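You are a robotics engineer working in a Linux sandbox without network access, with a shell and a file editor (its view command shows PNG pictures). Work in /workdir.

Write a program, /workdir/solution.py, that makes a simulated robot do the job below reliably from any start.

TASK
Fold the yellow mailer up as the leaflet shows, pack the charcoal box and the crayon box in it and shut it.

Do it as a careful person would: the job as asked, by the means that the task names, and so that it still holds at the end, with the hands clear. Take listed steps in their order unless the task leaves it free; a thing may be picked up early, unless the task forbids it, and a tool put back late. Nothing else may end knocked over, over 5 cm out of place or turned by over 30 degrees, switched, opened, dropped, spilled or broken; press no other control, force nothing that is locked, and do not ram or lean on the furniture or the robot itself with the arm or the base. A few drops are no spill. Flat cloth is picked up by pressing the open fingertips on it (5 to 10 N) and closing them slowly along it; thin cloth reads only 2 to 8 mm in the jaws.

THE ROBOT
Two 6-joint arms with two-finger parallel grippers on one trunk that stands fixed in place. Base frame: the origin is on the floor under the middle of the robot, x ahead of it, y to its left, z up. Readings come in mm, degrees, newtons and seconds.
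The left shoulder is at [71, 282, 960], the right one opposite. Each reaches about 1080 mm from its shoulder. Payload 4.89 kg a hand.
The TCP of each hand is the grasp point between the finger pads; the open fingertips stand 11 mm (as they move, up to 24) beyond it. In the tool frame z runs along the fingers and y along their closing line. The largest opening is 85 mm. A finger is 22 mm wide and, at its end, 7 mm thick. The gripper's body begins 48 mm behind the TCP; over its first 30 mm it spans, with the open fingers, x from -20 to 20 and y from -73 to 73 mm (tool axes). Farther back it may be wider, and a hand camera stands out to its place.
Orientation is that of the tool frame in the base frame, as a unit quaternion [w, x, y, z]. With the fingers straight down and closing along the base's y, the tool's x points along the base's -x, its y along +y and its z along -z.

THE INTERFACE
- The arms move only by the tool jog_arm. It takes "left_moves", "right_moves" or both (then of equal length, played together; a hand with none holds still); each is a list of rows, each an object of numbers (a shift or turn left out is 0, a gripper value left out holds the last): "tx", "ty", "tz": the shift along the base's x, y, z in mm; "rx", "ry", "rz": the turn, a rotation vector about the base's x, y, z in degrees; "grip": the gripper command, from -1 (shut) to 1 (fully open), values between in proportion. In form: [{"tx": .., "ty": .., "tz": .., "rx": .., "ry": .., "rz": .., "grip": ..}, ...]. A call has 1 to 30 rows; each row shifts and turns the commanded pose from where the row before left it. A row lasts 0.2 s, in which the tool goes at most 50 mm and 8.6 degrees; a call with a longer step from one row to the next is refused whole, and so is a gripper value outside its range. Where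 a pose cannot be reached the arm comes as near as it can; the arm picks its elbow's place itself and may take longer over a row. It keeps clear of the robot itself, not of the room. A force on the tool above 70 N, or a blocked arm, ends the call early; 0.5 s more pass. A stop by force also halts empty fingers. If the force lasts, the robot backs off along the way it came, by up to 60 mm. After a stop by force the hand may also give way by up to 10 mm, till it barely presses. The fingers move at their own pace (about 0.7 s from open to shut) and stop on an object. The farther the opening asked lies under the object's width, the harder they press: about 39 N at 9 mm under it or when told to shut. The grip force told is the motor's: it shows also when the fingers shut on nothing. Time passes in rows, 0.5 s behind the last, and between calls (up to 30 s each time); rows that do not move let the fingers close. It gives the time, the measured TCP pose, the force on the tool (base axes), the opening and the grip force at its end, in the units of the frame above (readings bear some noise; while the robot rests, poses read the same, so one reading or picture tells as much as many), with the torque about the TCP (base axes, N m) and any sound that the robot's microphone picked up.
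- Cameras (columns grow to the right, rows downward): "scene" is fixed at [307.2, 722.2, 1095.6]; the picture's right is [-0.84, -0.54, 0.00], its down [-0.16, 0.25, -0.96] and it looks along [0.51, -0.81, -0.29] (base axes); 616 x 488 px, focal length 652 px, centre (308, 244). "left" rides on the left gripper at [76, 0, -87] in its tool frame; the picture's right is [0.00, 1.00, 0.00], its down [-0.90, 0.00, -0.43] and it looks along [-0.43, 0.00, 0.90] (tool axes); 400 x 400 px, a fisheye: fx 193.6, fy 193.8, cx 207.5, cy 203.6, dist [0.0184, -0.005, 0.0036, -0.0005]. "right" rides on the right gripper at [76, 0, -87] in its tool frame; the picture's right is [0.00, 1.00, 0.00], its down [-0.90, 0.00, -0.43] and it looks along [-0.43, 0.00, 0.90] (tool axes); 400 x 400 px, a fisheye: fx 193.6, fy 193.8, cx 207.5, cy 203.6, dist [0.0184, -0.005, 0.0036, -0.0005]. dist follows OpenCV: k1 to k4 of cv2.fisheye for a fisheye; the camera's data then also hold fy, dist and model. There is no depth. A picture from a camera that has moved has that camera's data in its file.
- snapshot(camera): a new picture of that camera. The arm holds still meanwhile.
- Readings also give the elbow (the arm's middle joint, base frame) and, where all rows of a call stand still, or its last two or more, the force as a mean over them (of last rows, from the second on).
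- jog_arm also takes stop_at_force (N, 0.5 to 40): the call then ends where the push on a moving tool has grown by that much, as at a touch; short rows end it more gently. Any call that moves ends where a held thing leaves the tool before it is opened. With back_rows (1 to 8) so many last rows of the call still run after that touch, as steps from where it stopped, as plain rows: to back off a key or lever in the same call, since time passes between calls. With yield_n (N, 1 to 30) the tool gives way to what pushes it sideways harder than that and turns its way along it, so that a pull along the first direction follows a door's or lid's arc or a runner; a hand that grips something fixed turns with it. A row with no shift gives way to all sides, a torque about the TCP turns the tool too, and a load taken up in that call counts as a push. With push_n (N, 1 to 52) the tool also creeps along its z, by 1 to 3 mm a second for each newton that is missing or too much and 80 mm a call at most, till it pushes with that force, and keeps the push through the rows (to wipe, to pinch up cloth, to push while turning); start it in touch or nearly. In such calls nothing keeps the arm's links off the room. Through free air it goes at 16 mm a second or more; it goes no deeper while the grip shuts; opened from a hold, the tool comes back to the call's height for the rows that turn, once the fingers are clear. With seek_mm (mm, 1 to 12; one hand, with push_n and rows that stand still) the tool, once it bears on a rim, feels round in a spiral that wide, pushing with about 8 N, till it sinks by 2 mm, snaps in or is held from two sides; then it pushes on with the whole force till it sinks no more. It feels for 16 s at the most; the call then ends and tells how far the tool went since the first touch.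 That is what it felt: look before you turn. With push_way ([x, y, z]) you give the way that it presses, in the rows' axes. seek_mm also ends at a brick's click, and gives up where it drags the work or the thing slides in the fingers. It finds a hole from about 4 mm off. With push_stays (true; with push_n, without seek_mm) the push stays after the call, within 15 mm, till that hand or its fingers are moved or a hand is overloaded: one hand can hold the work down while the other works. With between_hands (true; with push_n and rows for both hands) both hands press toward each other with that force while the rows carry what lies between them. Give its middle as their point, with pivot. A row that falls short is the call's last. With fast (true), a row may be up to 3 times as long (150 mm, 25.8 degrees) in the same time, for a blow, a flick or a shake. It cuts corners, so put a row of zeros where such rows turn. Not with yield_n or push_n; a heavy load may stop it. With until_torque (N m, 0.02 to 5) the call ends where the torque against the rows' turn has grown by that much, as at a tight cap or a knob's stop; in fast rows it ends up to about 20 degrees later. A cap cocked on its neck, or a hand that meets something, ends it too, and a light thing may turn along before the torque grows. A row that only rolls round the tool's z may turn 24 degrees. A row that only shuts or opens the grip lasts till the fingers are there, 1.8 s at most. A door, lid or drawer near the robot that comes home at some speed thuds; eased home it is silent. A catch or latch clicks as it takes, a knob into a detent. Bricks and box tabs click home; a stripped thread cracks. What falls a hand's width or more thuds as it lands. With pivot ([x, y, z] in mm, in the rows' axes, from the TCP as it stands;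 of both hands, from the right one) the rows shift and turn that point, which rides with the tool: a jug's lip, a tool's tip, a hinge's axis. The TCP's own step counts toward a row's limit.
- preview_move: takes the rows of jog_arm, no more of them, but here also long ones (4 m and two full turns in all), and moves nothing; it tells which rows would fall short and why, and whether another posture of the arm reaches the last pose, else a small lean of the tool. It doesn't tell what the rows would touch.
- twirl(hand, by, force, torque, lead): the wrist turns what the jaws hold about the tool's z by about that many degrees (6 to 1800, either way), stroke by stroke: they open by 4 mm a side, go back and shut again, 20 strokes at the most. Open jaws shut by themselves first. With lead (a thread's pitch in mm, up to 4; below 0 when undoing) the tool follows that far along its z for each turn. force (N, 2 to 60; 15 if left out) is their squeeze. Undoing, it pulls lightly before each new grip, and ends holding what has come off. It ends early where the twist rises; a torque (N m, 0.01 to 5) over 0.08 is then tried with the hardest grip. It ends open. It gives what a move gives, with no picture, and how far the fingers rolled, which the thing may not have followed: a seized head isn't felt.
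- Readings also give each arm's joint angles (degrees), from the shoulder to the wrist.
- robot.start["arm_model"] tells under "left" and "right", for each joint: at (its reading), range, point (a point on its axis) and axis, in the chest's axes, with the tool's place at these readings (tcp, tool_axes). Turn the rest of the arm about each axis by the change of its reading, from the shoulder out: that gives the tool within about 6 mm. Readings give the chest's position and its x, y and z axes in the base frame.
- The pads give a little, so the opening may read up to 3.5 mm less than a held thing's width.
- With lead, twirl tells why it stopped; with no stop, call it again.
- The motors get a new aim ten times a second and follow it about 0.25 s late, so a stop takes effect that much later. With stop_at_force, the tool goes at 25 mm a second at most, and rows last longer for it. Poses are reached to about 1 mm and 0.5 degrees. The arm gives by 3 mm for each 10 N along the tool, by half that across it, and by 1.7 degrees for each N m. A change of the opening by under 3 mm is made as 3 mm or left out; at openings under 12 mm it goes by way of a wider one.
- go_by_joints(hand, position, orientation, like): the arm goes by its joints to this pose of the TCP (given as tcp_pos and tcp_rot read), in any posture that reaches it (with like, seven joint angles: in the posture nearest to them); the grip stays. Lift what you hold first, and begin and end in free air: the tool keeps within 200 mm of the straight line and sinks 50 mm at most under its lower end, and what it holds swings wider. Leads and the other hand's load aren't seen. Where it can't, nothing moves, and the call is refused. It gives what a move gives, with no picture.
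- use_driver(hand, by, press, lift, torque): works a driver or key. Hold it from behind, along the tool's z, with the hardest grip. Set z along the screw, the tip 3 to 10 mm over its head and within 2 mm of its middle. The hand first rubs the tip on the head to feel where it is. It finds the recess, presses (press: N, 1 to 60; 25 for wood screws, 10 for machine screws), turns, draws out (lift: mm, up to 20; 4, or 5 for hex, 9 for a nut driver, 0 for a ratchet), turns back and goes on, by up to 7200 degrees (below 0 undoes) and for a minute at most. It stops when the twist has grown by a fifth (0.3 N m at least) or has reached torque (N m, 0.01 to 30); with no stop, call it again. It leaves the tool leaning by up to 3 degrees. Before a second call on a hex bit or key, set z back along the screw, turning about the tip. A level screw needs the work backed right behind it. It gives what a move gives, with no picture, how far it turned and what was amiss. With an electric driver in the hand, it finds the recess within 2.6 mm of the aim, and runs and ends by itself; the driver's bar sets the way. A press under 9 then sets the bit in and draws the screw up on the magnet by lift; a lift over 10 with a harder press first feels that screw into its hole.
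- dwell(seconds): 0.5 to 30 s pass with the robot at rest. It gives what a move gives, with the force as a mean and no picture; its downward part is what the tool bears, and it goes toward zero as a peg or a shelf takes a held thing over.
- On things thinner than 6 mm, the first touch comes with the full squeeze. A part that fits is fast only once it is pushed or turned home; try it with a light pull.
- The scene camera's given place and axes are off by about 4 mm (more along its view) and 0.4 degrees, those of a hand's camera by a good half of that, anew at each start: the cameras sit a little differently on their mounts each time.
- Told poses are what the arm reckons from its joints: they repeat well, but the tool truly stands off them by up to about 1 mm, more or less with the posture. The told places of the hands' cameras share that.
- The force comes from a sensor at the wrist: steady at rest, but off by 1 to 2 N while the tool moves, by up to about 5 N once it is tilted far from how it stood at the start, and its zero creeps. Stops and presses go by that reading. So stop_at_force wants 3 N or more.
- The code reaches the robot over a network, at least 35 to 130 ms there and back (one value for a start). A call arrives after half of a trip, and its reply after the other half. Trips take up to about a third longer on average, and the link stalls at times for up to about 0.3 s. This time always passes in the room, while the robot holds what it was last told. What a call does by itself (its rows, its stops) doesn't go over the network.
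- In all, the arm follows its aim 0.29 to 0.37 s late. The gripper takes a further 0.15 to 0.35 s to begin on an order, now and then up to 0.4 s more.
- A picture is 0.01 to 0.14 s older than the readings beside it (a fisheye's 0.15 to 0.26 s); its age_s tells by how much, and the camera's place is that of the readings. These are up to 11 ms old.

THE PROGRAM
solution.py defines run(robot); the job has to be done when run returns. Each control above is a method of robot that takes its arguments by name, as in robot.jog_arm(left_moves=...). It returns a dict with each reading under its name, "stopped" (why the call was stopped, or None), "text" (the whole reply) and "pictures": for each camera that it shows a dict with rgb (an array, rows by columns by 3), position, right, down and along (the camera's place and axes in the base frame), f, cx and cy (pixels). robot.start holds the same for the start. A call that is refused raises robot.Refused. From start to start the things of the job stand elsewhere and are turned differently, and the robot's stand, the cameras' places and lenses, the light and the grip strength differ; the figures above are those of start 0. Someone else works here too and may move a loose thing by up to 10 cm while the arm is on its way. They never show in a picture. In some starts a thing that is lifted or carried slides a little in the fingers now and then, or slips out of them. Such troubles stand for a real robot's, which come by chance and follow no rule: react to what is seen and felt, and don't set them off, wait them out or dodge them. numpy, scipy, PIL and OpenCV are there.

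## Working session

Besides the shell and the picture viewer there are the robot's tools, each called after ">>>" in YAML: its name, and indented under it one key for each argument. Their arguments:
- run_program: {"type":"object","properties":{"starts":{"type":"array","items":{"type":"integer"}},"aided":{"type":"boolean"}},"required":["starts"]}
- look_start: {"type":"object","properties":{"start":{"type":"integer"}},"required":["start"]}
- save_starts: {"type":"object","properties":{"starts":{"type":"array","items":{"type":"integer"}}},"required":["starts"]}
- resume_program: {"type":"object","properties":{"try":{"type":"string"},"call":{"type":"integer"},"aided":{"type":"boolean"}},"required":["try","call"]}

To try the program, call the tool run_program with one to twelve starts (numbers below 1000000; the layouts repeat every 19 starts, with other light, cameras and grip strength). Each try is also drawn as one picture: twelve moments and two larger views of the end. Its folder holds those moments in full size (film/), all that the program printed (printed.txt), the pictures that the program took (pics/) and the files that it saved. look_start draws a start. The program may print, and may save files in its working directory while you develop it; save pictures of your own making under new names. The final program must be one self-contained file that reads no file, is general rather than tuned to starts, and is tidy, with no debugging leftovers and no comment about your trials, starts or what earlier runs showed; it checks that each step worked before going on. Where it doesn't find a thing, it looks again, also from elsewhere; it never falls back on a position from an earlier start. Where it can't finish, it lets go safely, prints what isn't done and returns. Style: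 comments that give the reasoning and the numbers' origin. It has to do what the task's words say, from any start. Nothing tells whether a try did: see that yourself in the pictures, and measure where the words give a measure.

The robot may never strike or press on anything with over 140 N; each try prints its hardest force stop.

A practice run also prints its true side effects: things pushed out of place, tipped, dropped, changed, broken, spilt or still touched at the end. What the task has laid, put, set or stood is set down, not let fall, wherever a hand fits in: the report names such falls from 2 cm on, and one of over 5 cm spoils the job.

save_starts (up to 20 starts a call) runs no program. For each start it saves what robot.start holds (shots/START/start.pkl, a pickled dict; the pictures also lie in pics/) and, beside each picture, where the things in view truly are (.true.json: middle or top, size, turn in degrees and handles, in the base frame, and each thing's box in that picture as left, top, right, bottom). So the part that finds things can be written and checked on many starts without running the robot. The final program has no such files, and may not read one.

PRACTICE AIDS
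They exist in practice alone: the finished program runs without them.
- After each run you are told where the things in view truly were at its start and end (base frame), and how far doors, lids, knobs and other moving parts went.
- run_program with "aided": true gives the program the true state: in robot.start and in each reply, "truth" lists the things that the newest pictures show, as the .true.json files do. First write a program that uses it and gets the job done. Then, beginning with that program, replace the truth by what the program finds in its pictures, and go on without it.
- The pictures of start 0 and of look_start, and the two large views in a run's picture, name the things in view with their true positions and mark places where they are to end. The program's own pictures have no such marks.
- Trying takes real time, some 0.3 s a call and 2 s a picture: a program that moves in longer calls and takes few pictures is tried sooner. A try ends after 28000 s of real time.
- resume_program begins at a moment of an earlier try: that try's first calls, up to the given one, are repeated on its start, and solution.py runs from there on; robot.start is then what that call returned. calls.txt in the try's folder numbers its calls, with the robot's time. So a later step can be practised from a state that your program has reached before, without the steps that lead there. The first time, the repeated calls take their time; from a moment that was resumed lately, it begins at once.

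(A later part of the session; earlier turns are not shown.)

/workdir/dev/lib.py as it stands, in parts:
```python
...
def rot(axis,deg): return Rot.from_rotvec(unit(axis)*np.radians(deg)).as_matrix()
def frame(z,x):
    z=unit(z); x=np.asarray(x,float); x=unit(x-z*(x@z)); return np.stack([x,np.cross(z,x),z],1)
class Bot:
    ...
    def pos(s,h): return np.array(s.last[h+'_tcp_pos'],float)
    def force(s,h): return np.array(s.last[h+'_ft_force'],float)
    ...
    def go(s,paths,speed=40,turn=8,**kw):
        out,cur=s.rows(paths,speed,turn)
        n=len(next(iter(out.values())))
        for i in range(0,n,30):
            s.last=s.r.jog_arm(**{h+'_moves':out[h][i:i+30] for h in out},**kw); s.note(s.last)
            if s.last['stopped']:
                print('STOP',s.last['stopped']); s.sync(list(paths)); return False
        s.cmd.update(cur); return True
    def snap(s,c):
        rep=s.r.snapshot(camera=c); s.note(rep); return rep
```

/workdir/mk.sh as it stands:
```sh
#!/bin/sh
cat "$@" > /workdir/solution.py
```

>>> run_program:
  starts: [7]
  aided: true

```text
start 7: the program ran to its end; ended at 17 s after 18 calls; force stops 0; side effects: none; picture: runs/002_start7/film.png
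truly, at the start (base frame, mm): yellow mailer middle [631.0, 43.0, 741.0], turned -92.0 degrees; charcoal box middle [793.0, 324.0, 748.0], turned -100.0 degrees; yellow mailer inside top [635.0, 43.0, 743.0], turned -92.0 degrees; crayon box middle [793.0, -208.0, 748.0], turned 114.0 degrees; yellow mailer right inner wall middle [626.0, -146.0, 741.0], turned to 0.0 degrees (shut 90.0, open 0.0); yellow mailer right front ear middle [545.0, -66.0, 741.0], turned to -0.0 degrees (shut 90.0, open 0.0); yellow mailer right wall top middle [627.0, -113.0, 741.0], turned to 0.0 degrees (shut 90.0, open 0.0); yellow mailer right outer wall middle [628.0, -79.0, 741.0], turned to -0.0 degrees (shut 90.0, open 0.0); yellow mailer left inner wall middle [636.0, 231.0, 741.0], turned to 0.0 degrees (shut 90.0, open 0.0); yellow mailer right back ear middle [711.0, -71.0, 741.0], turned to 0.0 degrees (shut 90.0, open 0.0); yellow mailer left wall top middle [635.0, 198.0, 741.0], turned to 0.0 degrees (shut 90.0, open 0.0); yellow mailer front wall middle [547.0, 45.0, 741.0], turned to 0.0 degrees (shut 90.0, open 0.0); yellow mailer left outer wall middle [634.0, 164.0, 741.0], turned to -0.0 degrees (shut 90.0, open 0.0); yellow mailer left back ear middle [717.0, 152.0, 741.0], turned to 0.0 degrees (shut 90.0, open 0.0); yellow mailer back wall middle [716.0, 41.0, 741.0], turned to -0.0 degrees (shut 90.0, open 0.0); yellow mailer left lid wing middle [801.0, 140.0, 741.0], turned to 0.0 degrees (shut 90.0, open 0.0)
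truly, at the end (base frame, mm): yellow mailer middle [631.0, 43.0, 741.0], turned -92.0 degrees; charcoal box middle [793.0, 324.0, 748.0], turned -100.0 degrees; yellow mailer inside top [635.0, 43.0, 743.0], turned -92.0 degrees; crayon box middle [793.0, -208.0, 748.0], turned 114.0 degrees; yellow mailer left lid wing middle [801.0, 140.0, 741.0], turned to 0.0 degrees (shut 90.0, open 0.0); yellow mailer lid middle [798.0, 38.0, 741.0], turned to -0.0 degrees (shut 90.0, open 0.0); yellow mailer tuck flap middle [877.0, 36.0, 741.0], turned to -0.0 degrees (shut 90.0, open 0.0); yellow mailer left back ear middle [717.0, 152.0, 741.0], turned to 0.0 degrees (shut 90.0, open 0.0); yellow mailer back wall middle [716.0, 41.0, 741.0], turned to -0.0 degrees (shut 90.0, open 0.0); leaflet middle [1064.0, 66.0, 873.0], turned -89.0 degrees; yellow mailer right lid wing middle [796.0, -63.0, 741.0], turned to 0.0 degrees (shut 90.0, open 0.0); yellow mailer left outer wall middle [634.0, 164.0, 741.0], turned to -0.0 degrees (shut 90.0, open 0.0); yellow mailer left wall top middle [635.0, 198.0, 741.0], turned to 0.0 degrees (shut 90.0, open 0.0); yellow mailer left inner wall middle [636.0, 231.0, 741.0], turned to 0.0 degrees (shut 90.0, open 0.0); yellow mailer right back ear middle [711.0, -71.0, 741.0], turned to 0.0 degrees (shut 90.0, open 0.0); yellow mailer left front ear middle [551.0, 156.0, 741.0], turned to -0.0 degrees (shut 90.0, open 0.0)
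truly, parts that move: yellow mailer right inner wall turns from 90 (shut) to 0 (open) degrees: 0 at the start, 0 to 0 on the way, 0 at the end; yellow mailer right front ear turns from 90 (shut) to 0 (open) degrees: -0 at the start, -0 to -0 on the way, -0 at the end; yellow mailer right wall top turns from 90 (shut) to 0 (open) degrees: 0 at the start, 0 to 0 on the way, 0 at the end; yellow mailer right outer wall turns from 90 (shut) to 0 (open) degrees: -0 at the start, -0 to -0 on the way, -0 at the end; yellow mailer left inner wall turns from 90 (shut) to 0 (open) degrees: 0 at the start, 0 to 0 on the way, 0 at the end; yellow mailer right back ear turns from 90 (shut) to 0 (open) degrees: 0 at the start, 0 to 0 on the way, 0 at the end; yellow mailer left wall top turns from 90 (shut) to 0 (open) degrees: 0 at the start, 0 to 0 on the way, 0 at the end; yellow mailer front wall turns from 90 (shut) to 0 (open) degrees: 0 at the start, 0 to 0 on the way, 0 at the end
<class 'list'> [{'name': 'yellow mailer', 'centre': [631.0, 43.0, 741.0], 'size': [181.0, 108.0, 3.0], 'yaw': -92.0, 'tilt': 0, 'foot_top_z': [740.0, 743.0]}, {'name': 'charcoal box', 'centre': [793.0, 324.0, 748.0], 'size': [125.0, 40.0, 17.0], 'yaw': -100.0, 'tilt': 0, 'foot_top_z': [740.0, 757.0]}, {'name': 'ye
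t: 2.1
left_tcp_pos: [697.1, 392.0, 1026.8]
left_tcp_rot: [0.001, -0.001, 1.0, 0.0]
left_ft_force: [0.4, 0.0, -0.1]
left_torque: [0.0, 0.06, 0.01]
left_width: 85.1
left_finger_force: 0.1
left_joint angles: [-9.6, 19.5, 0.0, 84.0, 103.6, 89.9, -9.6]
left_elbow: [201.0, 437.1, 1361.0]
right_tcp_pos: [549.6, -400.2, 1059.5]
right_tcp_rot: [0.0, 0.001, 1.0, 0.002]
right_ft_force: [-0.2, 0.2, -0.2]
right_torque: [-0.04, -0.04, 0.0]
right_width: 85.1
right_finger_force: 0.0
right_joint angles: [-13.7, -1.6, 0.0, 103.9, 102.3, 89.8, -13.6]
right_elbow: [49.9, -410.0, 1384.9]
right joints allow a turn about the tool's z of: [180.0, -160.0]
chest position: [0.0, 0.1, 959.9]
chest axes: [[1.0, -0.0001, 0.0], [0.0001, 1.0, 0.0], [0.0, 0.0, 1.0]]
dict_keys(['stopped', 'text', 't', 'left_tcp_pos', 'left_tcp_rot', 'left_ft_force', 'left_torque', 'left_width', 'left_finger_force', 'left_joint angles', 'left_elbow', 'right_tcp_pos', 'right_tcp_rot', 'right_ft_force', 'right_torque', 'right_width', 'right_finger_force', 'right_joint angles', 'right_elbow', "right joints allow a turn about the tool's z of", 'chest position', 'chest axes', 'truth', 'pictures']) dict_keys([])
[721.7  40.7 889.4] [722.1  40.9 889.8]
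[666.4 173.3 779.8] [666.7 172.9 779.8]
[656.9 -86.6 779.1] [657.6 -86.9 779.8]
[601.7  45.7 779.7] [602.2  45.1 779.8]
[817.3 113.3 778.9] [834.8 117.  779.8]
[815.1 103.4 779.5] [829.2 -42.9 779.8]
[818.9 112.6 779.4] [882.   35.3 779.8]
taken
```

```bash
cd /workdir; ls runs/002_start7 runs/002_start7/*/; cat runs/002_start7/calls.txt | cut -c1-200; cat > dev/mont.py <<'E'
import sys
from PIL import Image, ImageDraw
def mont(files,out,cols=3,scale=1.0):
    ims=[Image.open(f).convert('RGB') for f in files]
    ims=[i.resize((int(i.width*scale),int(i.height*scale)),Image.LANCZOS) for i in ims]
    w=max(i.width for i in ims);h=max(i.height for i in ims)
    W=Image.new('RGB',(w*min(cols,len(ims)),h*((len(ims)+cols-1)//cols)))
    for j,(im,f) in enumerate(zip(ims,files)):
        ImageDraw.Draw(im).text((2,2),f.split('/')[-1],fill=(0,255,0))
        W.paste(im,((j%cols)*w,(j//cols)*h))
    W.save(out)
if __name__=='__main__': mont(sys.argv[4:],sys.argv[1],int(sys.argv[2]),float(sys.argv[3]))
E
python3 dev/mont.py v/m.png 3 1.4 $(ls runs/002_start7/pics/*left.png | sed -n '1,5p;8p')
```

```text
runs/002_start7:
calls.txt
film
film.png
pics
printed.txt
solution.py

runs/002_start7/film/:
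00_0s.png
01_0s.png
02_7s.png
03_7s.png
04_7s.png
05_13s.png
06_13s.png
07_17s.png
08_17s.png
09_17s.png
10_17s.png
11_17s.png

runs/002_start7/pics/:
000_left.json
000_left.png
000_right.json
000_right.png
000_scene.json
000_scene.png
003_left.json
003_left.png
006_left.json
006_left.png
008_left.json
008_left.png
010_left.json
010_left.png
013_left.json
013_left.png
015_left.json
015_left.png
017_left.json
017_left.png
019_left.json
019_left.png
020_scene.json
020_scene.png
1 2.1 s jog_arm
2 4.8 s jog_arm
3 4.9 s snapshot
4 6.8 s jog_arm
5 6.8 s snapshot
6 8.9 s jog_arm
7 9.0 s snapshot
8 10.7 s jog_arm
9 10.8 s snapshot
10 12.9 s jog_arm
11 12.9 s snapshot
12 13.9 s jog_arm
13 14.0 s snapshot
14 14.9 s jog_arm
15 15.0 s snapshot
16 17.0 s jog_arm
17 17.1 s snapshot
18 17.1 s snapshot
```

View /workdir/v/m.png

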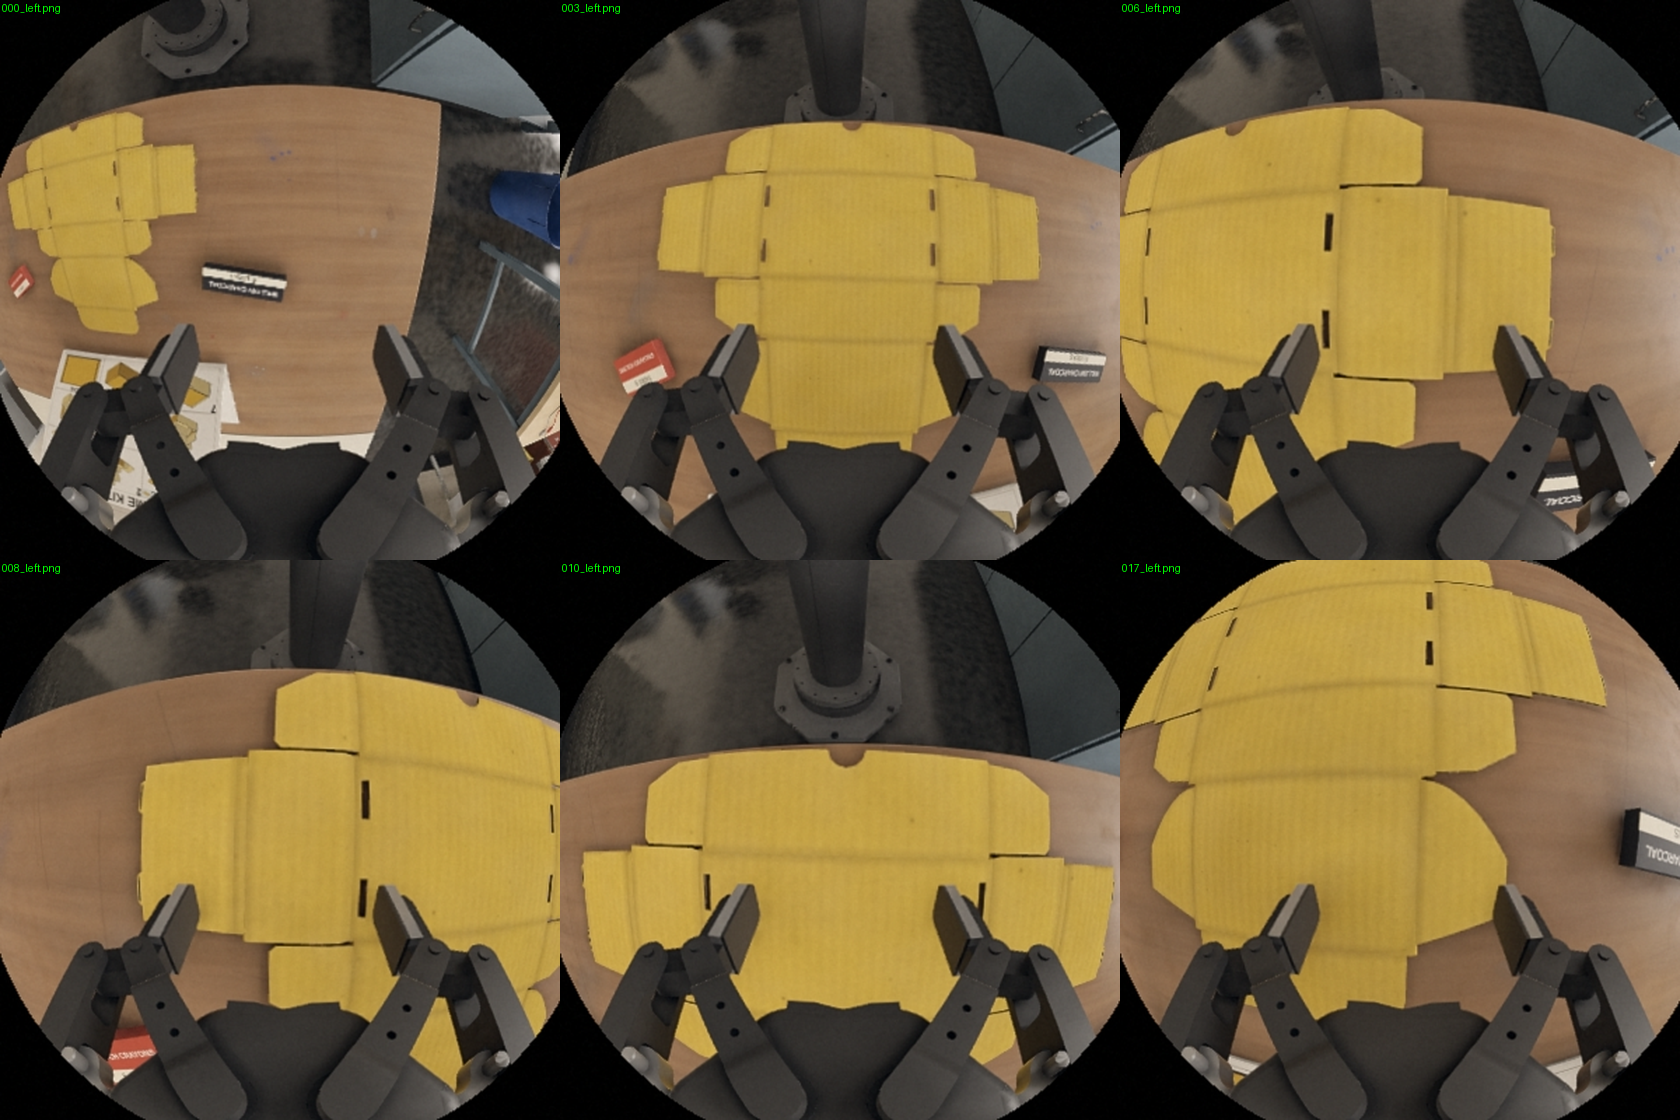

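```bash
cd /workdir; cat > dev/cam.py <<'E'
import json, numpy as np, cv2
from PIL import Image
def load(p):
    d=json.load(open(p.replace('.png','.json'))); d['rgb']=np.array(Image.open(p).convert('RGB')); return d
def project(pic,P):
    P=np.asarray(P,float)-np.asarray(pic['position'])
    x,y,z=(P@np.asarray(pic[k],float) for k in('right','down','along'))
    if 'dist' in pic:
        r=np.hypot(x,y)+1e-9; t=np.arctan2(r,z); k=pic['dist']
        td=t*(1+k[0]*t**2+k[1]*t**4+k[2]*t**6+k[3]*t**8)
        return np.stack([pic['cx']+pic['f']*td*x/r,pic['cy']+pic['fy']*td*y/r],-1)
    return np.stack([pic['cx']+pic['f']*x/z,pic['cy']+pic['f']*y/z],-1)
def rectify(pic,c,yaw,u0,u1,v0,v1,s=3,z=743):
    a=np.radians(yaw);U=np.array([np.cos(a),np.sin(a),0]);V=np.array([-np.sin(a),np.cos(a),0])
    uu,vv=np.meshgrid(np.arange(u0,u1,1/s),np.arange(v1,v0,-1/s))
    P=np.array([c[0],c[1],z])+uu[...,None]*U+vv[...,None]*V
    q=project(pic,P).astype(np.float32)
    im=cv2.remap(pic['rgb'],q[...,0],q[...,1],cv2.INTER_CUBIC)
    return im
def grid(im,u0,u1,v0,v1,s,step=20):
    o=im.copy()
    for u in range(int(np.ceil(u0/step))*step,u1,step):
        x=int(round((u-u0)*s)); cv2.line(o,(x,0),(x,o.shape[0]),(0,0,255),1); cv2.putText(im,str(u),(x+2,12),0,.4,(255,255,255)); cv2.putText(o,str(u),(x+2,12),0,.4,(255,255,255))
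    for v in range(int(np.ceil(v0/step))*step,v1,step):
        y=int(round((v1-v)*s)); cv2.line(o,(0,y),(o.shape[1],y),(0,0,255),1); cv2.putText(im,str(v),(2,y-2),0,.4,(255,255,255));cv2.putText(o,str(v),(2,y-2),0,.4,(255,255,255))
    return cv2.addWeighted(im,.7,o,.3,0)
E
python3 - <<'E'
import sys; sys.path.insert(0,'dev')
from cam import *
a=grid(rectify(load('runs/002_start7/pics/006_left.png'),(631,43),-91.6,-240,20,-130,130,4),-240,20,-130,130,4)
b=grid(rectify(load('runs/002_start7/pics/017_left.png'),(631,43),-91.6,-140,60,30,290,4),-140,60,30,290,4)
Image.fromarray(np.hstack([a,b])).save('v/m.png')
E
```

```text
(no output)
```

View /workdir/v/m.png

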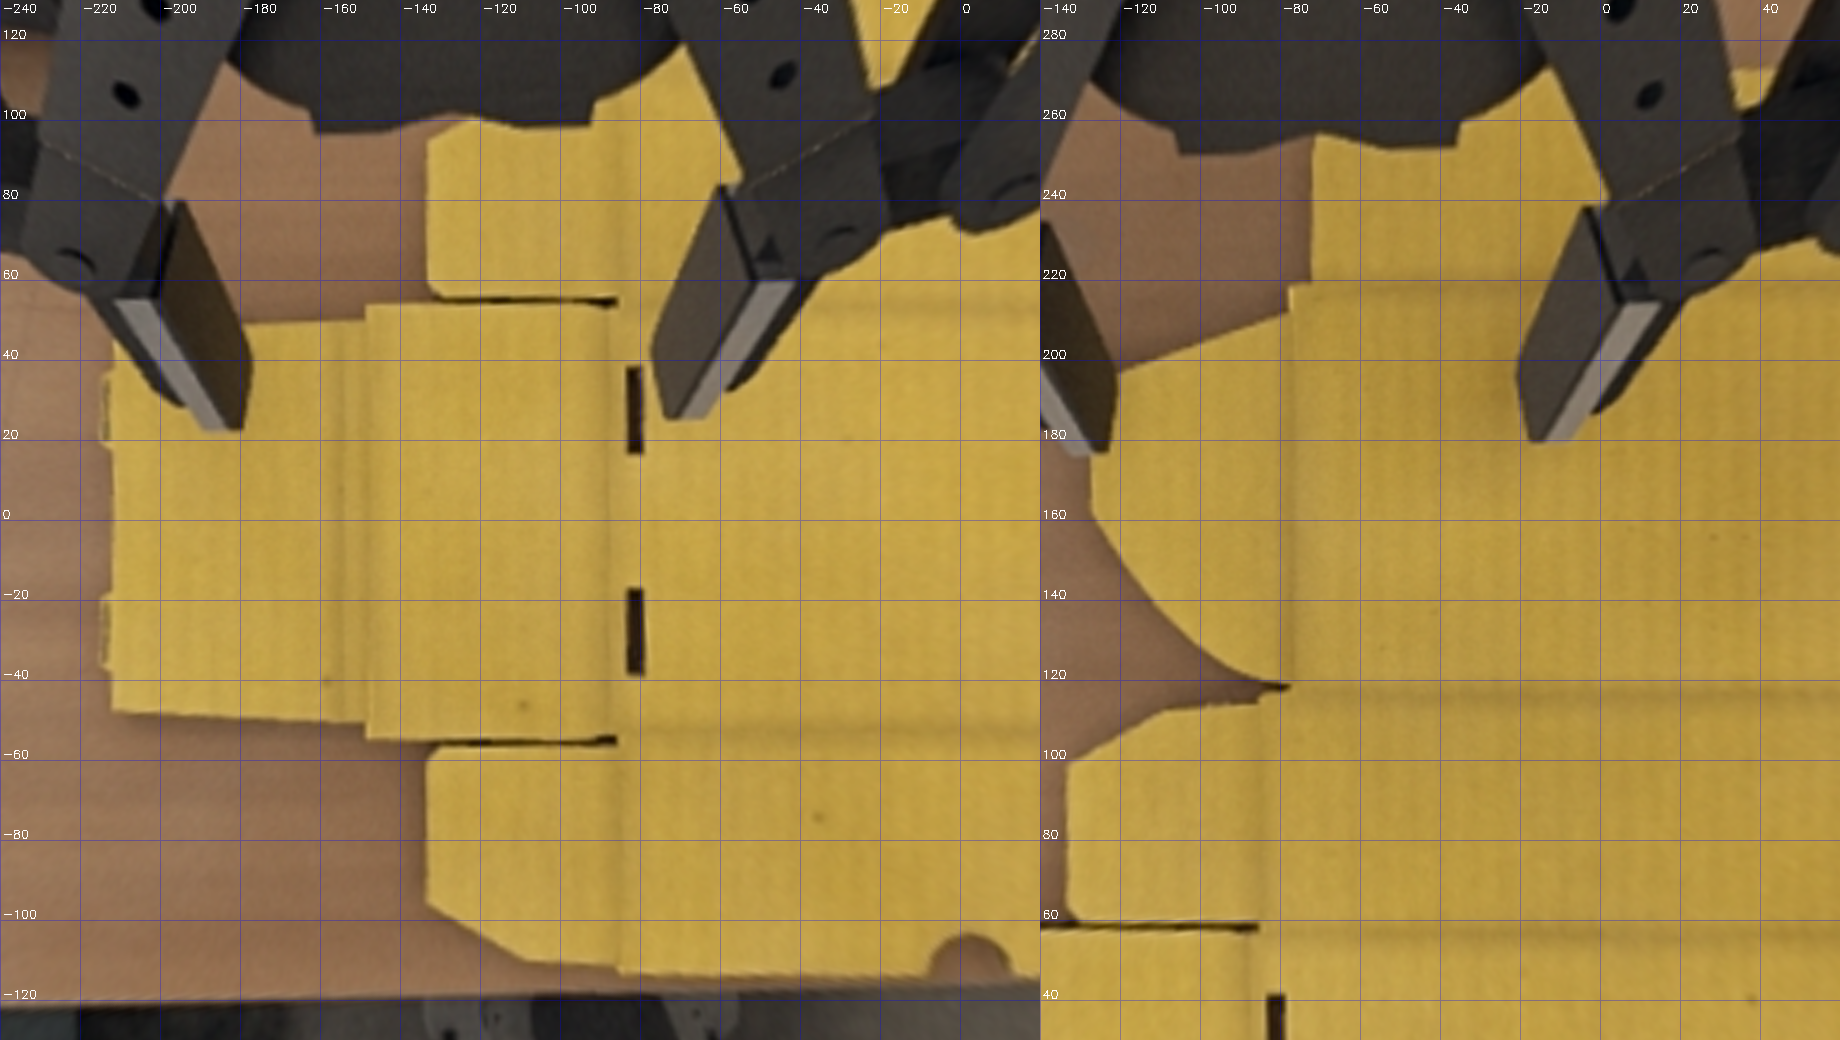

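```bash
cd /workdir; cat >> dev/lib.py <<'E'
Z=np.array([0,0,1.])
SHORT={'front wall':'F','back wall':'B','lid':'lid','tuck flap':'tuck'}
for sd,k in(('left','L'),('right','R')):
    for n,a in(('front ear','fe'),('back ear','be'),('outer wall','o'),('wall top','t'),('inner wall','i'),('lid wing','w')): SHORT[sd+' '+n]=k+a
def angles(rep):
    o=[]
    for t in rep.get('truth') or []:
        n=t['name'].replace('yellow mailer ','')
        if n in SHORT and abs(t['now'])>0.5: o.append(f"{SHORT[n]}={t['now']:.0f}")
        if n=='yellow mailer': o.append(f"@{t['centre']},{t['yaw']},t{t['tilt']}")
    return ' '.join(sorted(o))
class Frame:
    def __init__(s,c,yaw):
        s.c=np.array([c[0],c[1],740.]); s.R=rot(Z,yaw); s.U,s.V=s.R[:,0],s.R[:,1]
    def p(s,u,v,h): return s.c+s.R@np.array([u,v,h],float)
    def d(s,u,v,h): return s.R@np.array([u,v,h],float)
    def loc(s,P): return s.R.T@(np.asarray(P,float)-s.c)
    def fr(s,z,x): return frame(s.d(*z),s.d(*x))
E
cat > dev/e2.py <<'E'
def run(robot):
    b=Bot(robot); M=Frame((631,43),-91.6)
    def rep(tag,h='right'):
        print(tag,M.loc(b.pos(h)),'F',M.R.T@b.force(h),'w',b.last[h+'_width'],angles(b.last))
    Rl=M.fr((0.4,0,-1),(0,-1,0))
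    Rr=M.fr((0,0,-1),(0,-1,0))
    b.go({'left':[(M.p(-30,0,120),Rl,-1),(M.p(-30,0,40),Rl,-1)],'right':[(M.p(240,0,120),Rr,-1),(M.p(240,0,35),Rr,-1)]})
    b.go({'left':[(M.p(-30,0,10),Rl,-1)]},stop_at_force=20); rep('hold','left')
    b.go({'right':[(M.p(240,0,10),Rr,-1)]},stop_at_force=4,speed=2); rep('table'); print(b.last['text'])
    robot.dwell(seconds=0.5)
    h=M.loc(b.pos('right'))[2]
    for dh in(0.5,1,1.5,2):
        b.go({'right':[(M.p(240,0,h+dh),Rr,-1)]*3}); rep('up')
    b.snap('scene'); b.snap('right');b.snap('left')
    for u in np.arange(230,214,-1.5):
        b.go({'right':[(M.p(u,0,h+1.5),Rr,-1)]*3}); rep('in %.1f'%u)
        if abs(b.force('right')@M.U)>5: break
    u0=u
    for a in range(3,40,3):
        r=np.radians(a)
        b.go({'right':[(M.p(u0-56*(1-np.cos(r)),0,h+1.5+56*np.sin(r)),Rr,-1)]*3}); rep('lift %d'%a)
    print(angles(b.snap('scene')))
E
./mk.sh dev/lib.py dev/e2.py
```

```text
(no output)
```

>>> run_program:
  starts: [7]
  aided: true

```text
start 7: the program ran to its end; ended at 46 s after 36 calls; force stops 0; side effects: kit box is still touched; picture: runs/003_start7/film.png
truly, at the start (base frame, mm): yellow mailer middle [631.0, 43.0, 741.0], turned -92.0 degrees; charcoal box middle [793.0, 324.0, 748.0], turned -100.0 degrees; yellow mailer inside top [635.0, 43.0, 743.0], turned -92.0 degrees; crayon box middle [793.0, -208.0, 748.0], turned 114.0 degrees; yellow mailer right inner wall middle [626.0, -146.0, 741.0], turned to 0.0 degrees (shut 90.0, open 0.0); yellow mailer right front ear middle [545.0, -66.0, 741.0], turned to -0.0 degrees (shut 90.0, open 0.0); yellow mailer right wall top middle [627.0, -113.0, 741.0], turned to 0.0 degrees (shut 90.0, open 0.0); yellow mailer right outer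 wall middle [628.0, -79.0, 741.0], turned to -0.0 degrees (shut 90.0, open 0.0); yellow mailer left inner wall middle [636.0, 231.0, 741.0], turned to 0.0 degrees (shut 90.0, open 0.0); yellow mailer right back ear middle [711.0, -71.0, 741.0], turned to 0.0 degrees (shut 90.0, open 0.0); yellow mailer left wall top middle [635.0, 198.0, 741.0], turned to 0.0 degrees (shut 90.0, open 0.0); yellow mailer front wall middle [547.0, 45.0, 741.0], turned to 0.0 degrees (shut 90.0, open 0.0); yellow mailer left outer wall middle [634.0, 164.0, 741.0], turned to -0.0 degrees (shut 90.0, open 0.0); yellow mailer left back ear middle [717.0, 152.0, 741.0], turned to 0.0 degrees (shut 90.0, open 0.0); yellow mailer back wall middle [716.0, 41.0, 741.0], turned to -0.0 degrees (shut 90.0, open 0.0); yellow mailer left lid wing middle [801.0, 140.0, 741.0], turned to 0.0 degrees (shut 90.0, open 0.0)
truly, at the end (base frame, mm): yellow mailer middle [631.0, 46.0, 741.0], turned -92.0 degrees; charcoal box middle [793.0, 324.0, 748.0], turned -100.0 degrees; yellow mailer inside top [635.0, 46.0, 743.0], turned -92.0 degrees; crayon box middle [793.0, -208.0, 748.0], turned 114.0 degrees; yellow mailer right inner wall middle [626.0, -142.0, 741.0], turned to 0.0 degrees (shut 90.0, open 0.0); yellow mailer right wall top middle [627.0, -109.0, 742.0], turned to -0.0 degrees (shut 90.0, open 0.0); yellow mailer front wall middle [547.0, 49.0, 742.0], turned to 0.0 degrees (shut 90.0, open 0.0); yellow mailer back wall middle [716.0, 44.0, 741.0], turned to -0.0 degrees (shut 90.0, open 0.0); yellow mailer left outer wall middle [635.0, 168.0, 742.0], turned to 0.0 degrees (shut 90.0, open 0.0); yellow mailer right outer wall middle [628.0, -75.0, 742.0], turned to 0.0 degrees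 (shut 90.0, open 0.0); yellow mailer left front ear middle [551.0, 160.0, 742.0], turned to 0.0 degrees (shut 90.0, open 0.0); yellow mailer left back ear middle [718.0, 155.0, 742.0], turned to 0.0 degrees (shut 90.0, open 0.0); yellow mailer left wall top middle [636.0, 202.0, 742.0], turned to -0.0 degrees (shut 90.0, open 0.0); yellow mailer right front ear middle [545.0, -62.0, 742.0], turned to 0.0 degrees (shut 90.0, open 0.0); yellow mailer right back ear middle [711.0, -67.0, 742.0], turned to 0.0 degrees (shut 90.0, open 0.0); yellow mailer left inner wall middle [637.0, 235.0, 742.0], turned to -0.0 degrees (shut 90.0, open 0.0)
truly, parts that move: yellow mailer right inner wall turns from 90 (shut) to 0 (open) degrees: 0 at the start, 0 to 0 on the way, 0 at the end; yellow mailer right front ear turns from 90 (shut) to 0 (open) degrees: -0 at the start, -0 to -0 on the way, 0 at the end; yellow mailer right wall top turns from 90 (shut) to 0 (open) degrees: 0 at the start, 0 to 0 on the way, -0 at the end; yellow mailer right outer wall turns from 90 (shut) to 0 (open) degrees: -0 at the start, -0 to -0 on the way, 0 at the end; yellow mailer left inner wall turns from 90 (shut) to 0 (open) degrees: 0 at the start, 0 to 0 on the way, -0 at the end; yellow mailer right back ear turns from 90 (shut) to 0 (open) degrees: 0 at the start, 0 to 0 on the way, 0 at the end; yellow mailer left wall top turns from 90 (shut) to 0 (open) degrees: 0 at the start, 0 to 0 on the way, -0 at the end; yellow mailer front wall turns from 90 (shut) to 0 (open) degrees: 0 at the start, 0 to 0 on the way, 0 at the end
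pped in row 8 (right hand): the force on the tool changed by as much as was asked; the commanded pose now lies on the row's line, as far along as the tool got
up [240.1  -0.1  24.2] F [0.1 0.2 0.2] w 0.0 @[631.0, 43.0, 741.0],-92.0,t0
up [240.   -0.2  25.2] F [-0.   0.4 -0.2] w 0.0 @[631.0, 43.0, 741.0],-92.0,t0
up [240.   -0.2  25.2] F [ 0.1  0.2 -0.1] w 0.0 @[631.0, 43.0, 741.0],-92.0,t0
up [239.2   0.5  26.3] F [ 0.1  0.3 -0.2] w 0.0 @[631.0, 43.0, 741.0],-92.0,t0
in 230.0 [230.    0.   25.4] F [ 0.1  0.1 -0.1] w 0.0 @[631.0, 43.0, 741.0],-92.0,t0
in 228.5 [228.6  -0.   25.3] F [0.1 0.4 0. ] w 0.0 @[631.0, 43.0, 741.0],-92.0,t0
in 227.0 [227.1   0.   25.3] F [0.4 0.5 0.1] w 0.0 @[631.0, 43.0, 741.0],-92.0,t0
in 225.5 [225.8   0.1  25.4] F [0.1 0.1 0. ] w 0.0 @[631.0, 43.0, 741.0],-92.0,t0
in 224.0 [224.2   0.2  25.1] F [0.2 0.2 0.1] w 0.0 @[631.0, 43.0, 741.0],-92.0,t0
in 222.5 [222.4   0.4  26.5] F [ 1.7 -0.1  3.3] w 0.0 @[631.0, 43.0, 741.0],-92.0,t0
in 221.0 [221.4   0.5  26.8] F [1.7 0.1 3.9] w 0.0 @[631.0, 44.0, 742.0],-92.0,t0
in 219.5 [219.5   0.   26.7] F [2.  0.8 3.4] w 0.0 @[631.0, 45.0, 742.0],-92.0,t0
in 218.0 [218.2  -0.2  26.8] F [2.  0.2 3.3] w 0.0 @[631.0, 45.0, 741.0],-92.0,t0
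in 216.5 [216.8  -0.3  26.9] F [2.2 0.5 3.8] w 0.0 @[631.0, 46.0, 741.0],-92.0,t0
in 215.0 [215.4  -0.4  26.7] F [ 3.1 -0.3  5. ] w 0.0 @[631.0, 46.0, 741.0],-92.0,t0
lift 3 [215.1  -0.5  28.3] F [ 0.3  0.3 -0.2] w 0.0 @[631.0, 46.0, 741.0],-92.0,t0
lift 6 [214.4   0.3  31.3] F [-0.3 -0.  -0.3] w 0.0 @[631.0, 46.0, 741.0],-92.0,t0
lift 9 [214.4   0.4  34.4] F [-0.   0.2  0. ] w 0.0 @[631.0, 46.0, 741.0],-92.0,t0
lift 12 [213.6  -0.4  37.6] F [0.3 0.  0.4] w 0.0 @[631.0, 46.0, 741.0],-92.0,t0
lift 15 [213.3   0.3  40.4] F [-0.1 -0.2 -0.1] w 0.0 @[631.0, 46.0, 741.0],-92.0,t0
lift 18 [212.4  -0.7  43. ] F [ 0.2  0.  -0.1] w 0.0 @[631.0, 46.0, 741.0],-92.0,t0
lift 21 [211.5  -0.3  46. ] F [ 0.2 -0.1 -0.1] w 0.0 @[631.0, 46.0, 741.0],-92.0,t0
lift 24 [209.9  -0.2  48.2] F [ 0.5 -0.3 -0.4] w 0.0 @[631.0, 46.0, 741.0],-92.0,t0
lift 27 [208.3  -0.2  51.1] F [ 0.4 -0.1 -0.3] w 0.0 @[631.0, 46.0, 741.0],-92.0,t0
lift 30 [207.1  -0.3  53. ] F [ 0.2 -0.3 -0.1] w 0.0 @[631.0, 46.0, 741.0],-92.0,t0
lift 33 [205.9  -0.2  56.2] F [ 0.5 -0.1  0. ] w 0.0 @[631.0, 46.0, 741.0],-92.0,t0
lift 36 [204.3  -0.2  58.1] F [ 0.1 -0.1  0. ] w 0.0 @[631.0, 46.0, 741.0],-92.0,t0
lift 39 [202.8  -0.1  61. ] F [ 0.  -0.3 -0.3] w 0.0 @[631.0, 46.0, 741.0],-92.0,t0
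@[631.0, 46.0, 741.0],-92.0,t0
```

```bash
cd /workdir; head -12 runs/003_start7/printed.txt; ls runs/003_start7/pics; python3 dev/mont.py v/m.png 3 1.2 $(ls runs/003_start7/pics/*.png | sed -n '4,6p')
```

```text
STOP stopped in row 1 (left hand): the force on the tool changed by as much as was asked; the commanded pose now lies on the row's line, as far along as the tool got
hold [-30.    0.3  26.3] F [ 0.2 -0.3  2.9] w 0.0 @[631.0, 43.0, 741.0],-92.0,t0
STOP stopped in row 8 (right hand): the force on the tool changed by as much as was asked; the commanded pose now lies on the row's line, as far along as the tool got
table [240.8  -0.9  24.1] F [0.1 0.3 0.3] w 0.0 @[631.0, 43.0, 741.0],-92.0,t0
t: 7.4
left_tcp_pos: [632.1, 73.0, 766.6]
left_tcp_rot: [-0.003, 0.013, 0.982, -0.19]
left_ft_force: [0.3, -0.2, 1.0]
left_torque: [-0.02, 0.02, -0.01]
left_width: 0.0
left_finger_force: 17.3
left_joint angles: [11.8, 39.2, 0.0, 101.8, 145.1, 68.5, 11.1]
000_left.json
000_left.png
000_right.json
000_right.png
000_scene.json
000_scene.png
011_scene.json
011_scene.png
012_right.json
012_right.png
013_left.json
013_left.png
044_scene.json
044_scene.png
```

View /workdir/v/m.png

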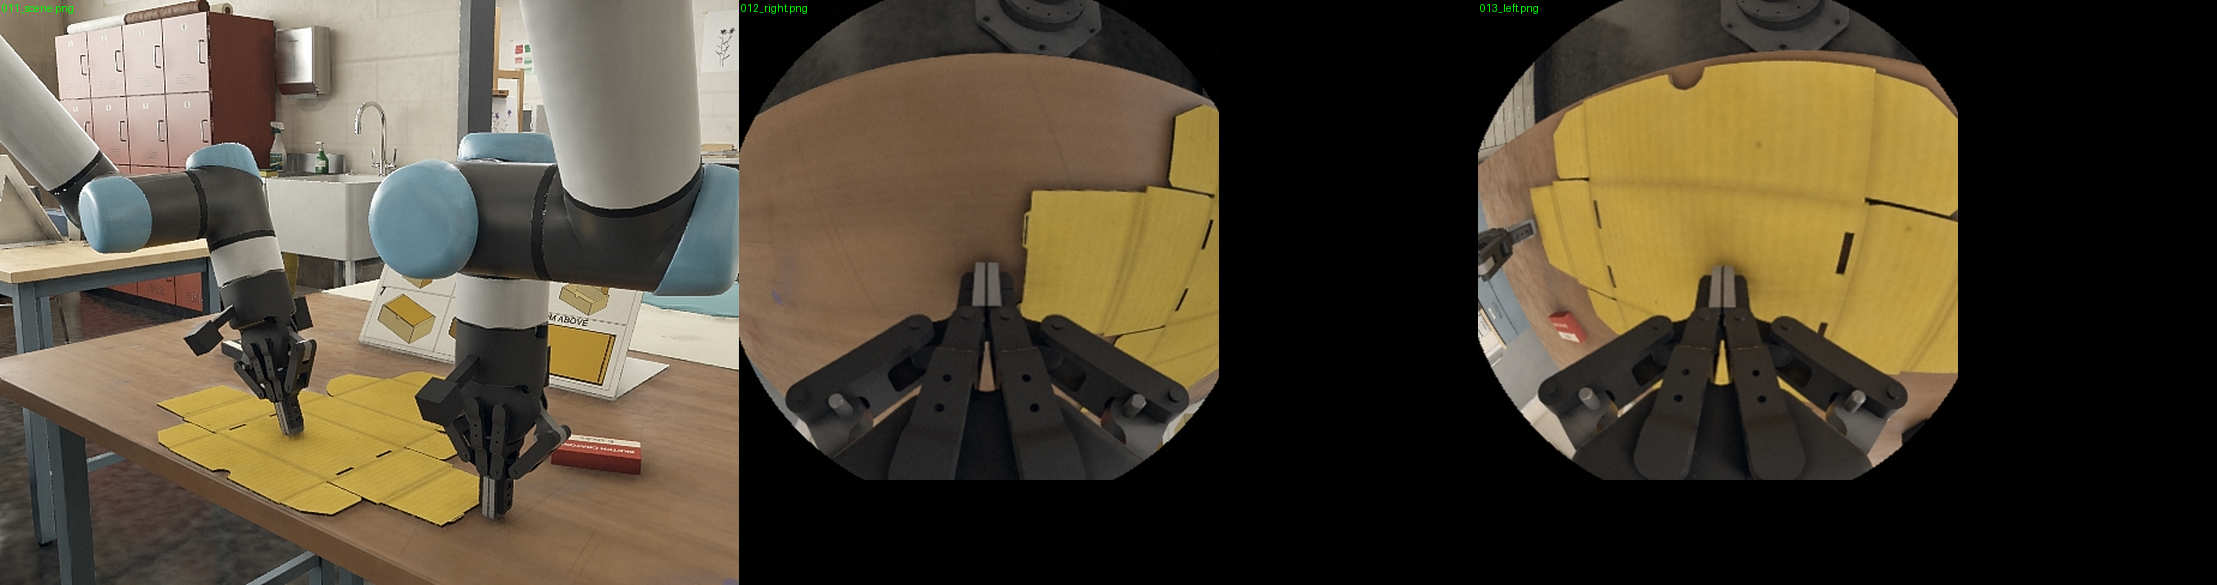

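```bash
cd /workdir; cat > dev/e2.py <<'E'
def run(robot):
    b=Bot(robot); M=Frame((631,43),-91.6)
    def rep(tag,h='right'):
        print(tag,M.loc(b.pos(h)),'F',M.R.T@b.force(h),'w',b.last[h+'_width'],angles(b.last))
    Rl=M.fr((0.4,0,-1),(0,-1,0))
    th=np.radians(8)
    Rr=M.fr((-np.sin(th),0,-np.cos(th)),(0,-1,0))
    sg=np.sign(Rr[:,1]@M.U)
    off=Rr@np.array([0,sg*42.5,11.])
    P=lambda u,v,h:M.p(u,v,h)-off
    b.go({'left':[(M.p(-30,0,120),Rl,-1),(M.p(-30,0,30),Rl,-1)],'right':[(P(228,0,120),Rr,1),(P(228,0,10),Rr,1)]})
    for h in(26,24,22,20):
        b.go({'left':[(M.p(-30,0,h),Rl,-1)]*3}); rep('hold %d'%h,'left')
    for h in(3,2,1,0,-1):
        b.go({'right':[(P(228,0,h),Rr,1)]*3}); rep('table %d'%h); print('   tip',M.loc(b.pos('right')+off))
        if b.force('right')[2]>2: break
    b.snap('scene')
    for u in np.arange(219,205,-1.5):
        b.go({'right':[(P(u,0,h+.5),Rr,1)]*3}); rep('in %.1f'%u)
        if abs(b.force('right')@M.U)>7: break
    u0=u
    for a in list(range(2,12,2))+list(range(12,60,6)):
        r=np.radians(a)
        b.go({'right':[(P(u0-56*(1-np.cos(r)),0,h+.5+56*np.sin(r)),Rr,1)]*3}); rep('lift %d'%a)
    print(angles(b.snap('scene')))
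E
./mk.sh dev/lib.py dev/e2.py
```

```text
(no output)
```

>>> run_program:
  starts: [7]
  aided: true

```text
start 7: the program ran to its end; ended at 39 s after 30 calls; force stops 0; side effects: kit box is still touched; kit box right inner is still touched; picture: runs/004_start7/film.png
truly, at the start (base frame, mm): yellow mailer middle [631.0, 43.0, 741.0], turned -92.0 degrees; charcoal box middle [793.0, 324.0, 748.0], turned -100.0 degrees; yellow mailer inside top [635.0, 43.0, 743.0], turned -92.0 degrees; crayon box middle [793.0, -208.0, 748.0], turned 114.0 degrees; yellow mailer right inner wall middle [626.0, -146.0, 741.0], turned to 0.0 degrees (shut 90.0, open 0.0); yellow mailer right front ear middle [545.0, -66.0, 741.0], turned to -0.0 degrees (shut 90.0, open 0.0); yellow mailer right wall top middle [627.0, -113.0, 741.0], turned to 0.0 degrees (shut 90.0, open 0.0); yellow mailer right outer wall middle [628.0, -79.0, 741.0], turned to -0.0 degrees (shut 90.0, open 0.0); yellow mailer left inner wall middle [636.0, 231.0, 741.0], turned to 0.0 degrees (shut 90.0, open 0.0); yellow mailer right back ear middle [711.0, -71.0, 741.0], turned to 0.0 degrees (shut 90.0, open 0.0); yellow mailer left wall top middle [635.0, 198.0, 741.0], turned to 0.0 degrees (shut 90.0, open 0.0); yellow mailer front wall middle [547.0, 45.0, 741.0], turned to 0.0 degrees (shut 90.0, open 0.0); yellow mailer left outer wall middle [634.0, 164.0, 741.0], turned to -0.0 degrees (shut 90.0, open 0.0); yellow mailer left back ear middle [717.0, 152.0, 741.0], turned to 0.0 degrees (shut 90.0, open 0.0); yellow mailer back wall middle [716.0, 41.0, 741.0], turned to -0.0 degrees (shut 90.0, open 0.0); yellow mailer left lid wing middle [801.0, 140.0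, 741.0], turned to 0.0 degrees (shut 90.0, open 0.0)
truly, at the end (base frame, mm): yellow mailer middle [631.0, 45.0, 741.0], turned -92.0 degrees; charcoal box middle [793.0, 324.0, 748.0], turned -100.0 degrees; yellow mailer inside top [635.0, 45.0, 743.0], turned -92.0 degrees; crayon box middle [793.0, -208.0, 748.0], turned 114.0 degrees; yellow mailer right inner wall middle [627.0, -132.0, 766.0], turned to 41.3 degrees (shut 90.0, open 0.0); yellow mailer right wall top middle [627.0, -111.0, 742.0], turned to 10.4 degrees (shut 90.0, open 0.0); yellow mailer right outer wall middle [628.0, -77.0, 741.0], turned to -0.0 degrees (shut 90.0, open 0.0); yellow mailer back wall middle [716.0, 42.0, 741.0], turned to 0.0 degrees (shut 90.0, open 0.0); yellow mailer front wall middle [547.0, 47.0, 742.0], turned to 0.0 degrees (shut 90.0, open 0.0); yellow mailer left outer wall middle [635.0, 166.0, 742.0], turned to 0.0 degrees (shut 90.0, open 0.0); yellow mailer right front ear middle [545.0, -64.0, 742.0], turned to 0.0 degrees (shut 90.0, open 0.0); yellow mailer right back ear middle [711.0, -69.0, 742.0], turned to 0.0 degrees (shut 90.0, open 0.0); yellow mailer left back ear middle [718.0, 154.0, 742.0], turned to 0.0 degrees (shut 90.0, open 0.0); yellow mailer left front ear middle [551.0, 158.0, 742.0], turned to 0.0 degrees (shut 90.0, open 0.0); yellow mailer left wall top middle [636.0, 200.0, 742.0], turned to -0.0 degrees (shut 90.0, open 0.0); yellow mailer left inner wall middle [637.0, 233.0, 742.0], turned to -0.0 degrees (shut 90.0, open 0.0)
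truly, parts that move: yellow mailer right inner wall turns from 90 (shut) to 0 (open) degrees: 0 at the start, 0 to 41.3 on the way, 41.3 at the end; yellow mailer right front ear turns from 90 (shut) to 0 (open) degrees: -0 at the start, -0 to -0 on the way, 0 at the end; yellow mailer right wall top turns from 90 (shut) to 0 (open) degrees: 0 at the start, 0 to 14.4 on the way, 10.4 at the end; yellow mailer right outer wall turns from 90 (shut) to 0 (open) degrees: -0 at the start, -0 to -0 on the way, -0 at the end; yellow mailer left inner wall turns from 90 (shut) to 0 (open) degrees: 0 at the start, 0 to 0 on the way, -0 at the end; yellow mailer right back ear turns from 90 (shut) to 0 (open) degrees: 0 at the start, 0 to 0 on the way, 0 at the end; yellow mailer left wall top turns from 90 (shut) to 0 (open) degrees: 0 at the start, 0 to 0 on the way, -0 at the end; yellow mailer front wall turns from 90 (shut) to 0 (open) degrees: 0 at the start, 0 to 0 on the way, 0 at the end
.0, 43.0, 741.0],-92.0,t0
hold 24 [-29.8   0.6  25.9] F [-0.1 -1.7  7. ] w 0.0 @[631.0, 43.0, 741.0],-92.0,t0
hold 22 [-30.1   0.5  26.1] F [-0.2 -2.5  9.6] w 0.0 @[631.0, 43.0, 741.0],-92.0,t0
hold 20 [-30.2   0.5  25.9] F [-0.7 -3.8 14.5] w 0.0 @[631.0, 43.0, 741.0],-92.0,t0
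table 3 [187.4  -0.1  20.3] F [0.3 0.1 0.2] w 85.1 @[631.0, 43.0, 741.0],-92.0,t0
   tip [227.9  -0.1   3.5]
table 2 [187.2  -0.6  19.6] F [-0.   0.4  0.1] w 85.1 @[631.0, 43.0, 741.0],-92.0,t0
   tip [227.7  -0.6   2.8]
table 1 [186.8  -0.3  17.7] F [0.1 0.2 0.4] w 85.1 @[631.0, 43.0, 741.0],-92.0,t0
   tip [227.3  -0.3   0.9]
table 0 [187.6   0.1  17.5] F [-0.1  0.4  0.8] w 85.1 @[631.0, 43.0, 741.0],-92.0,t0
   tip [228.1   0.1   0.7]
table -1 [187.5   0.   17.4] F [-0.2  1.3  2.2] w 85.1 @[631.0, 43.0, 741.0],-92.0,t0
   tip [228.    0.    0.6]
in 219.0 [178.5  -0.4  17.2] F [1.9 0.2 3.1] w 85.1 @[631.0, 43.0, 741.0],-92.0,t0
in 217.5 [177.2  -0.3  17.1] F [ 2.2 -0.1  3.3] w 85.1 @[631.0, 43.0, 741.0],-92.0,t0
in 216.0 [176.5   0.   17.2] F [ 3.7 -0.6  3.9] w 85.1 @[631.0, 43.0, 741.0],-92.0,t0
in 214.5 [176.3  -0.1  17.1] F [7.  0.9 3.5] w 85.6 @[631.0, 43.0, 741.0],-92.0,t0
in 213.0 [175.5  -0.2  17.1] F [9.  0.8 3.9] w 85.6 @[631.0, 44.0, 741.0],-92.0,t0
lift 2 [174.6  -0.2  17.9] F [6.8 1.4 0.5] w 85.6 @[631.0, 45.0, 741.0],-92.0,t0
lift 4 [174.5  -0.2  20.3] F [7.6 1.1 0.3] w 85.6 @[631.0, 45.0, 741.0],-92.0,t0 Ri=1 Rt=1
lift 6 [174.3  -0.   22.4] F [7.6 0.9 0.1] w 85.6 @[631.0, 45.0, 741.0],-92.0,t0 Ri=2 Rt=2
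lift 8 [174.1  -0.1  24. ] F [7.5 0.7 0.6] w 85.6 @[631.0, 45.0, 741.0],-92.0,t0 Ri=3 Rt=3
lift 10 [173.8   0.1  26. ] F [7.4 0.1 0.4] w 85.6 @[631.0, 45.0, 741.0],-92.0,t0 Ri=4 Rt=4
lift 12 [173.5  -0.4  27.7] F [7.4 0.6 0. ] w 85.6 @[631.0, 45.0, 741.0],-92.0,t0 Ri=5 Rt=5
lift 18 [171.9  -0.3  33.7] F [7.6 0.4 1.2] w 85.6 @[631.0, 45.0, 741.0],-92.0,t0 Ri=8 Rt=8
lift 24 [170.1  -0.3  39.8] F [7.8 0.5 1.6] w 85.6 @[631.0, 45.0, 741.0],-92.0,t0 Ri=11 Rt=11
lift 30 [167.5  -0.4  45.2] F [8.1 1.3 2.8] w 85.6 @[631.0, 45.0, 741.0],-92.0,t0 Ri=14 Rt=13
lift 36 [164.5  -0.1  50.3] F [9.4 0.6 4. ] w 85.6 @[631.0, 45.0, 741.0],-92.0,t0 Ri=18 Rt=14
lift 42 [160.9  -0.2  55.2] F [ 7.7 -0.3  3.9] w 85.6 @[631.0, 45.0, 741.0],-92.0,t0 Ri=24 Rt=14
lift 48 [156.7  -0.   59.9] F [ 8.  -1.   4.9] w 85.6 @[631.0, 45.0, 741.0],-92.0,t0 Ri=31 Rt=14
lift 54 [151.7  -0.2  64.1] F [ 8.1 -1.   6.8] w 85.6 @[631.0, 45.0, 741.0],-92.0,t0 Ri=41 Rt=10
@[631.0, 45.0, 741.0],-92.0,t0 Ri=41 Rt=10
```

```bash
cd /workdir; cat > dev/e3.py <<'E'
def run(robot):
    b=Bot(robot); M=Frame((631,43),-91.6)
    def rep(tag,h='right'):
        print(tag,M.loc(b.pos(h)),'F',M.R.T@b.force(h),angles(b.last))
    Rl=M.fr((0.6,-0.1,-1),(0,-1,0))
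    th=np.radians(8)
    Rr=M.fr((0,np.sin(th),-np.cos(th)),(1,0,0))
    sg=-np.sign(Rr[:,1]@M.V)
    off=Rr@np.array([0,sg*42.5,11.])
    P=lambda u,v,h:M.p(u,v,h)-off
    b.go({'left':[(M.p(-80,42,120),Rl,-1),(M.p(-80,42,30),Rl,-1)],'right':[(P(50,-119,120),Rr,1),(P(50,-119,10),Rr,1)]})
    b.go({'left':[(M.p(-78,42,16),Rl,-1)]*3}); rep('hold','left')
    b.go({'right':[(P(50,-119,0),Rr,1)]*2+[(P(50,-111,0),Rr,1)]*2}); rep('in')
    b.snap('scene')
    b.go({'right':[(P(50,-54-57*np.cos(r),57*np.sin(r)),Rr,1) for r in np.radians(np.arange(0,51,5))]}); rep('lift')
    b.go({'right':[(P(50,-125,50),Rr,1),(P(50,-135,30),Rr,-1)]}); rep('free')
    Rr=M.fr((-0.3,0,-1),(1,0,0))
    Q=lambda v,h:(M.p(50,v,h)-Rr[:,2]*24+M.V*-7,Rr,-1)
    b.go({'right':[Q(-130,8)]})
    for A in(70,90,105,120,135,150,165,175):
        path=[Q(-110,8),Q(-90,12)]
        if A<90: path.append(Q(-55.5-60*np.cos(np.radians(A)),20))
        else: path+=[Q(-54-45*np.cos(r)-1.5*np.sin(r),1.5+45*np.sin(r)-1.5*np.cos(r)) for r in np.radians(np.r_[np.arange(90,A,10),A])]
        b.go({'right':path+path[-1:]},speed=15); rep('at %d'%A)
        b.go({'right':path[::-1]},speed=25); a=angles(b.last)
        print('   free',a,'|',angles(robot.dwell(seconds=10)))
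    b.snap('scene')
E
./mk.sh dev/lib.py dev/e3.py
```

```text
(no output)
```

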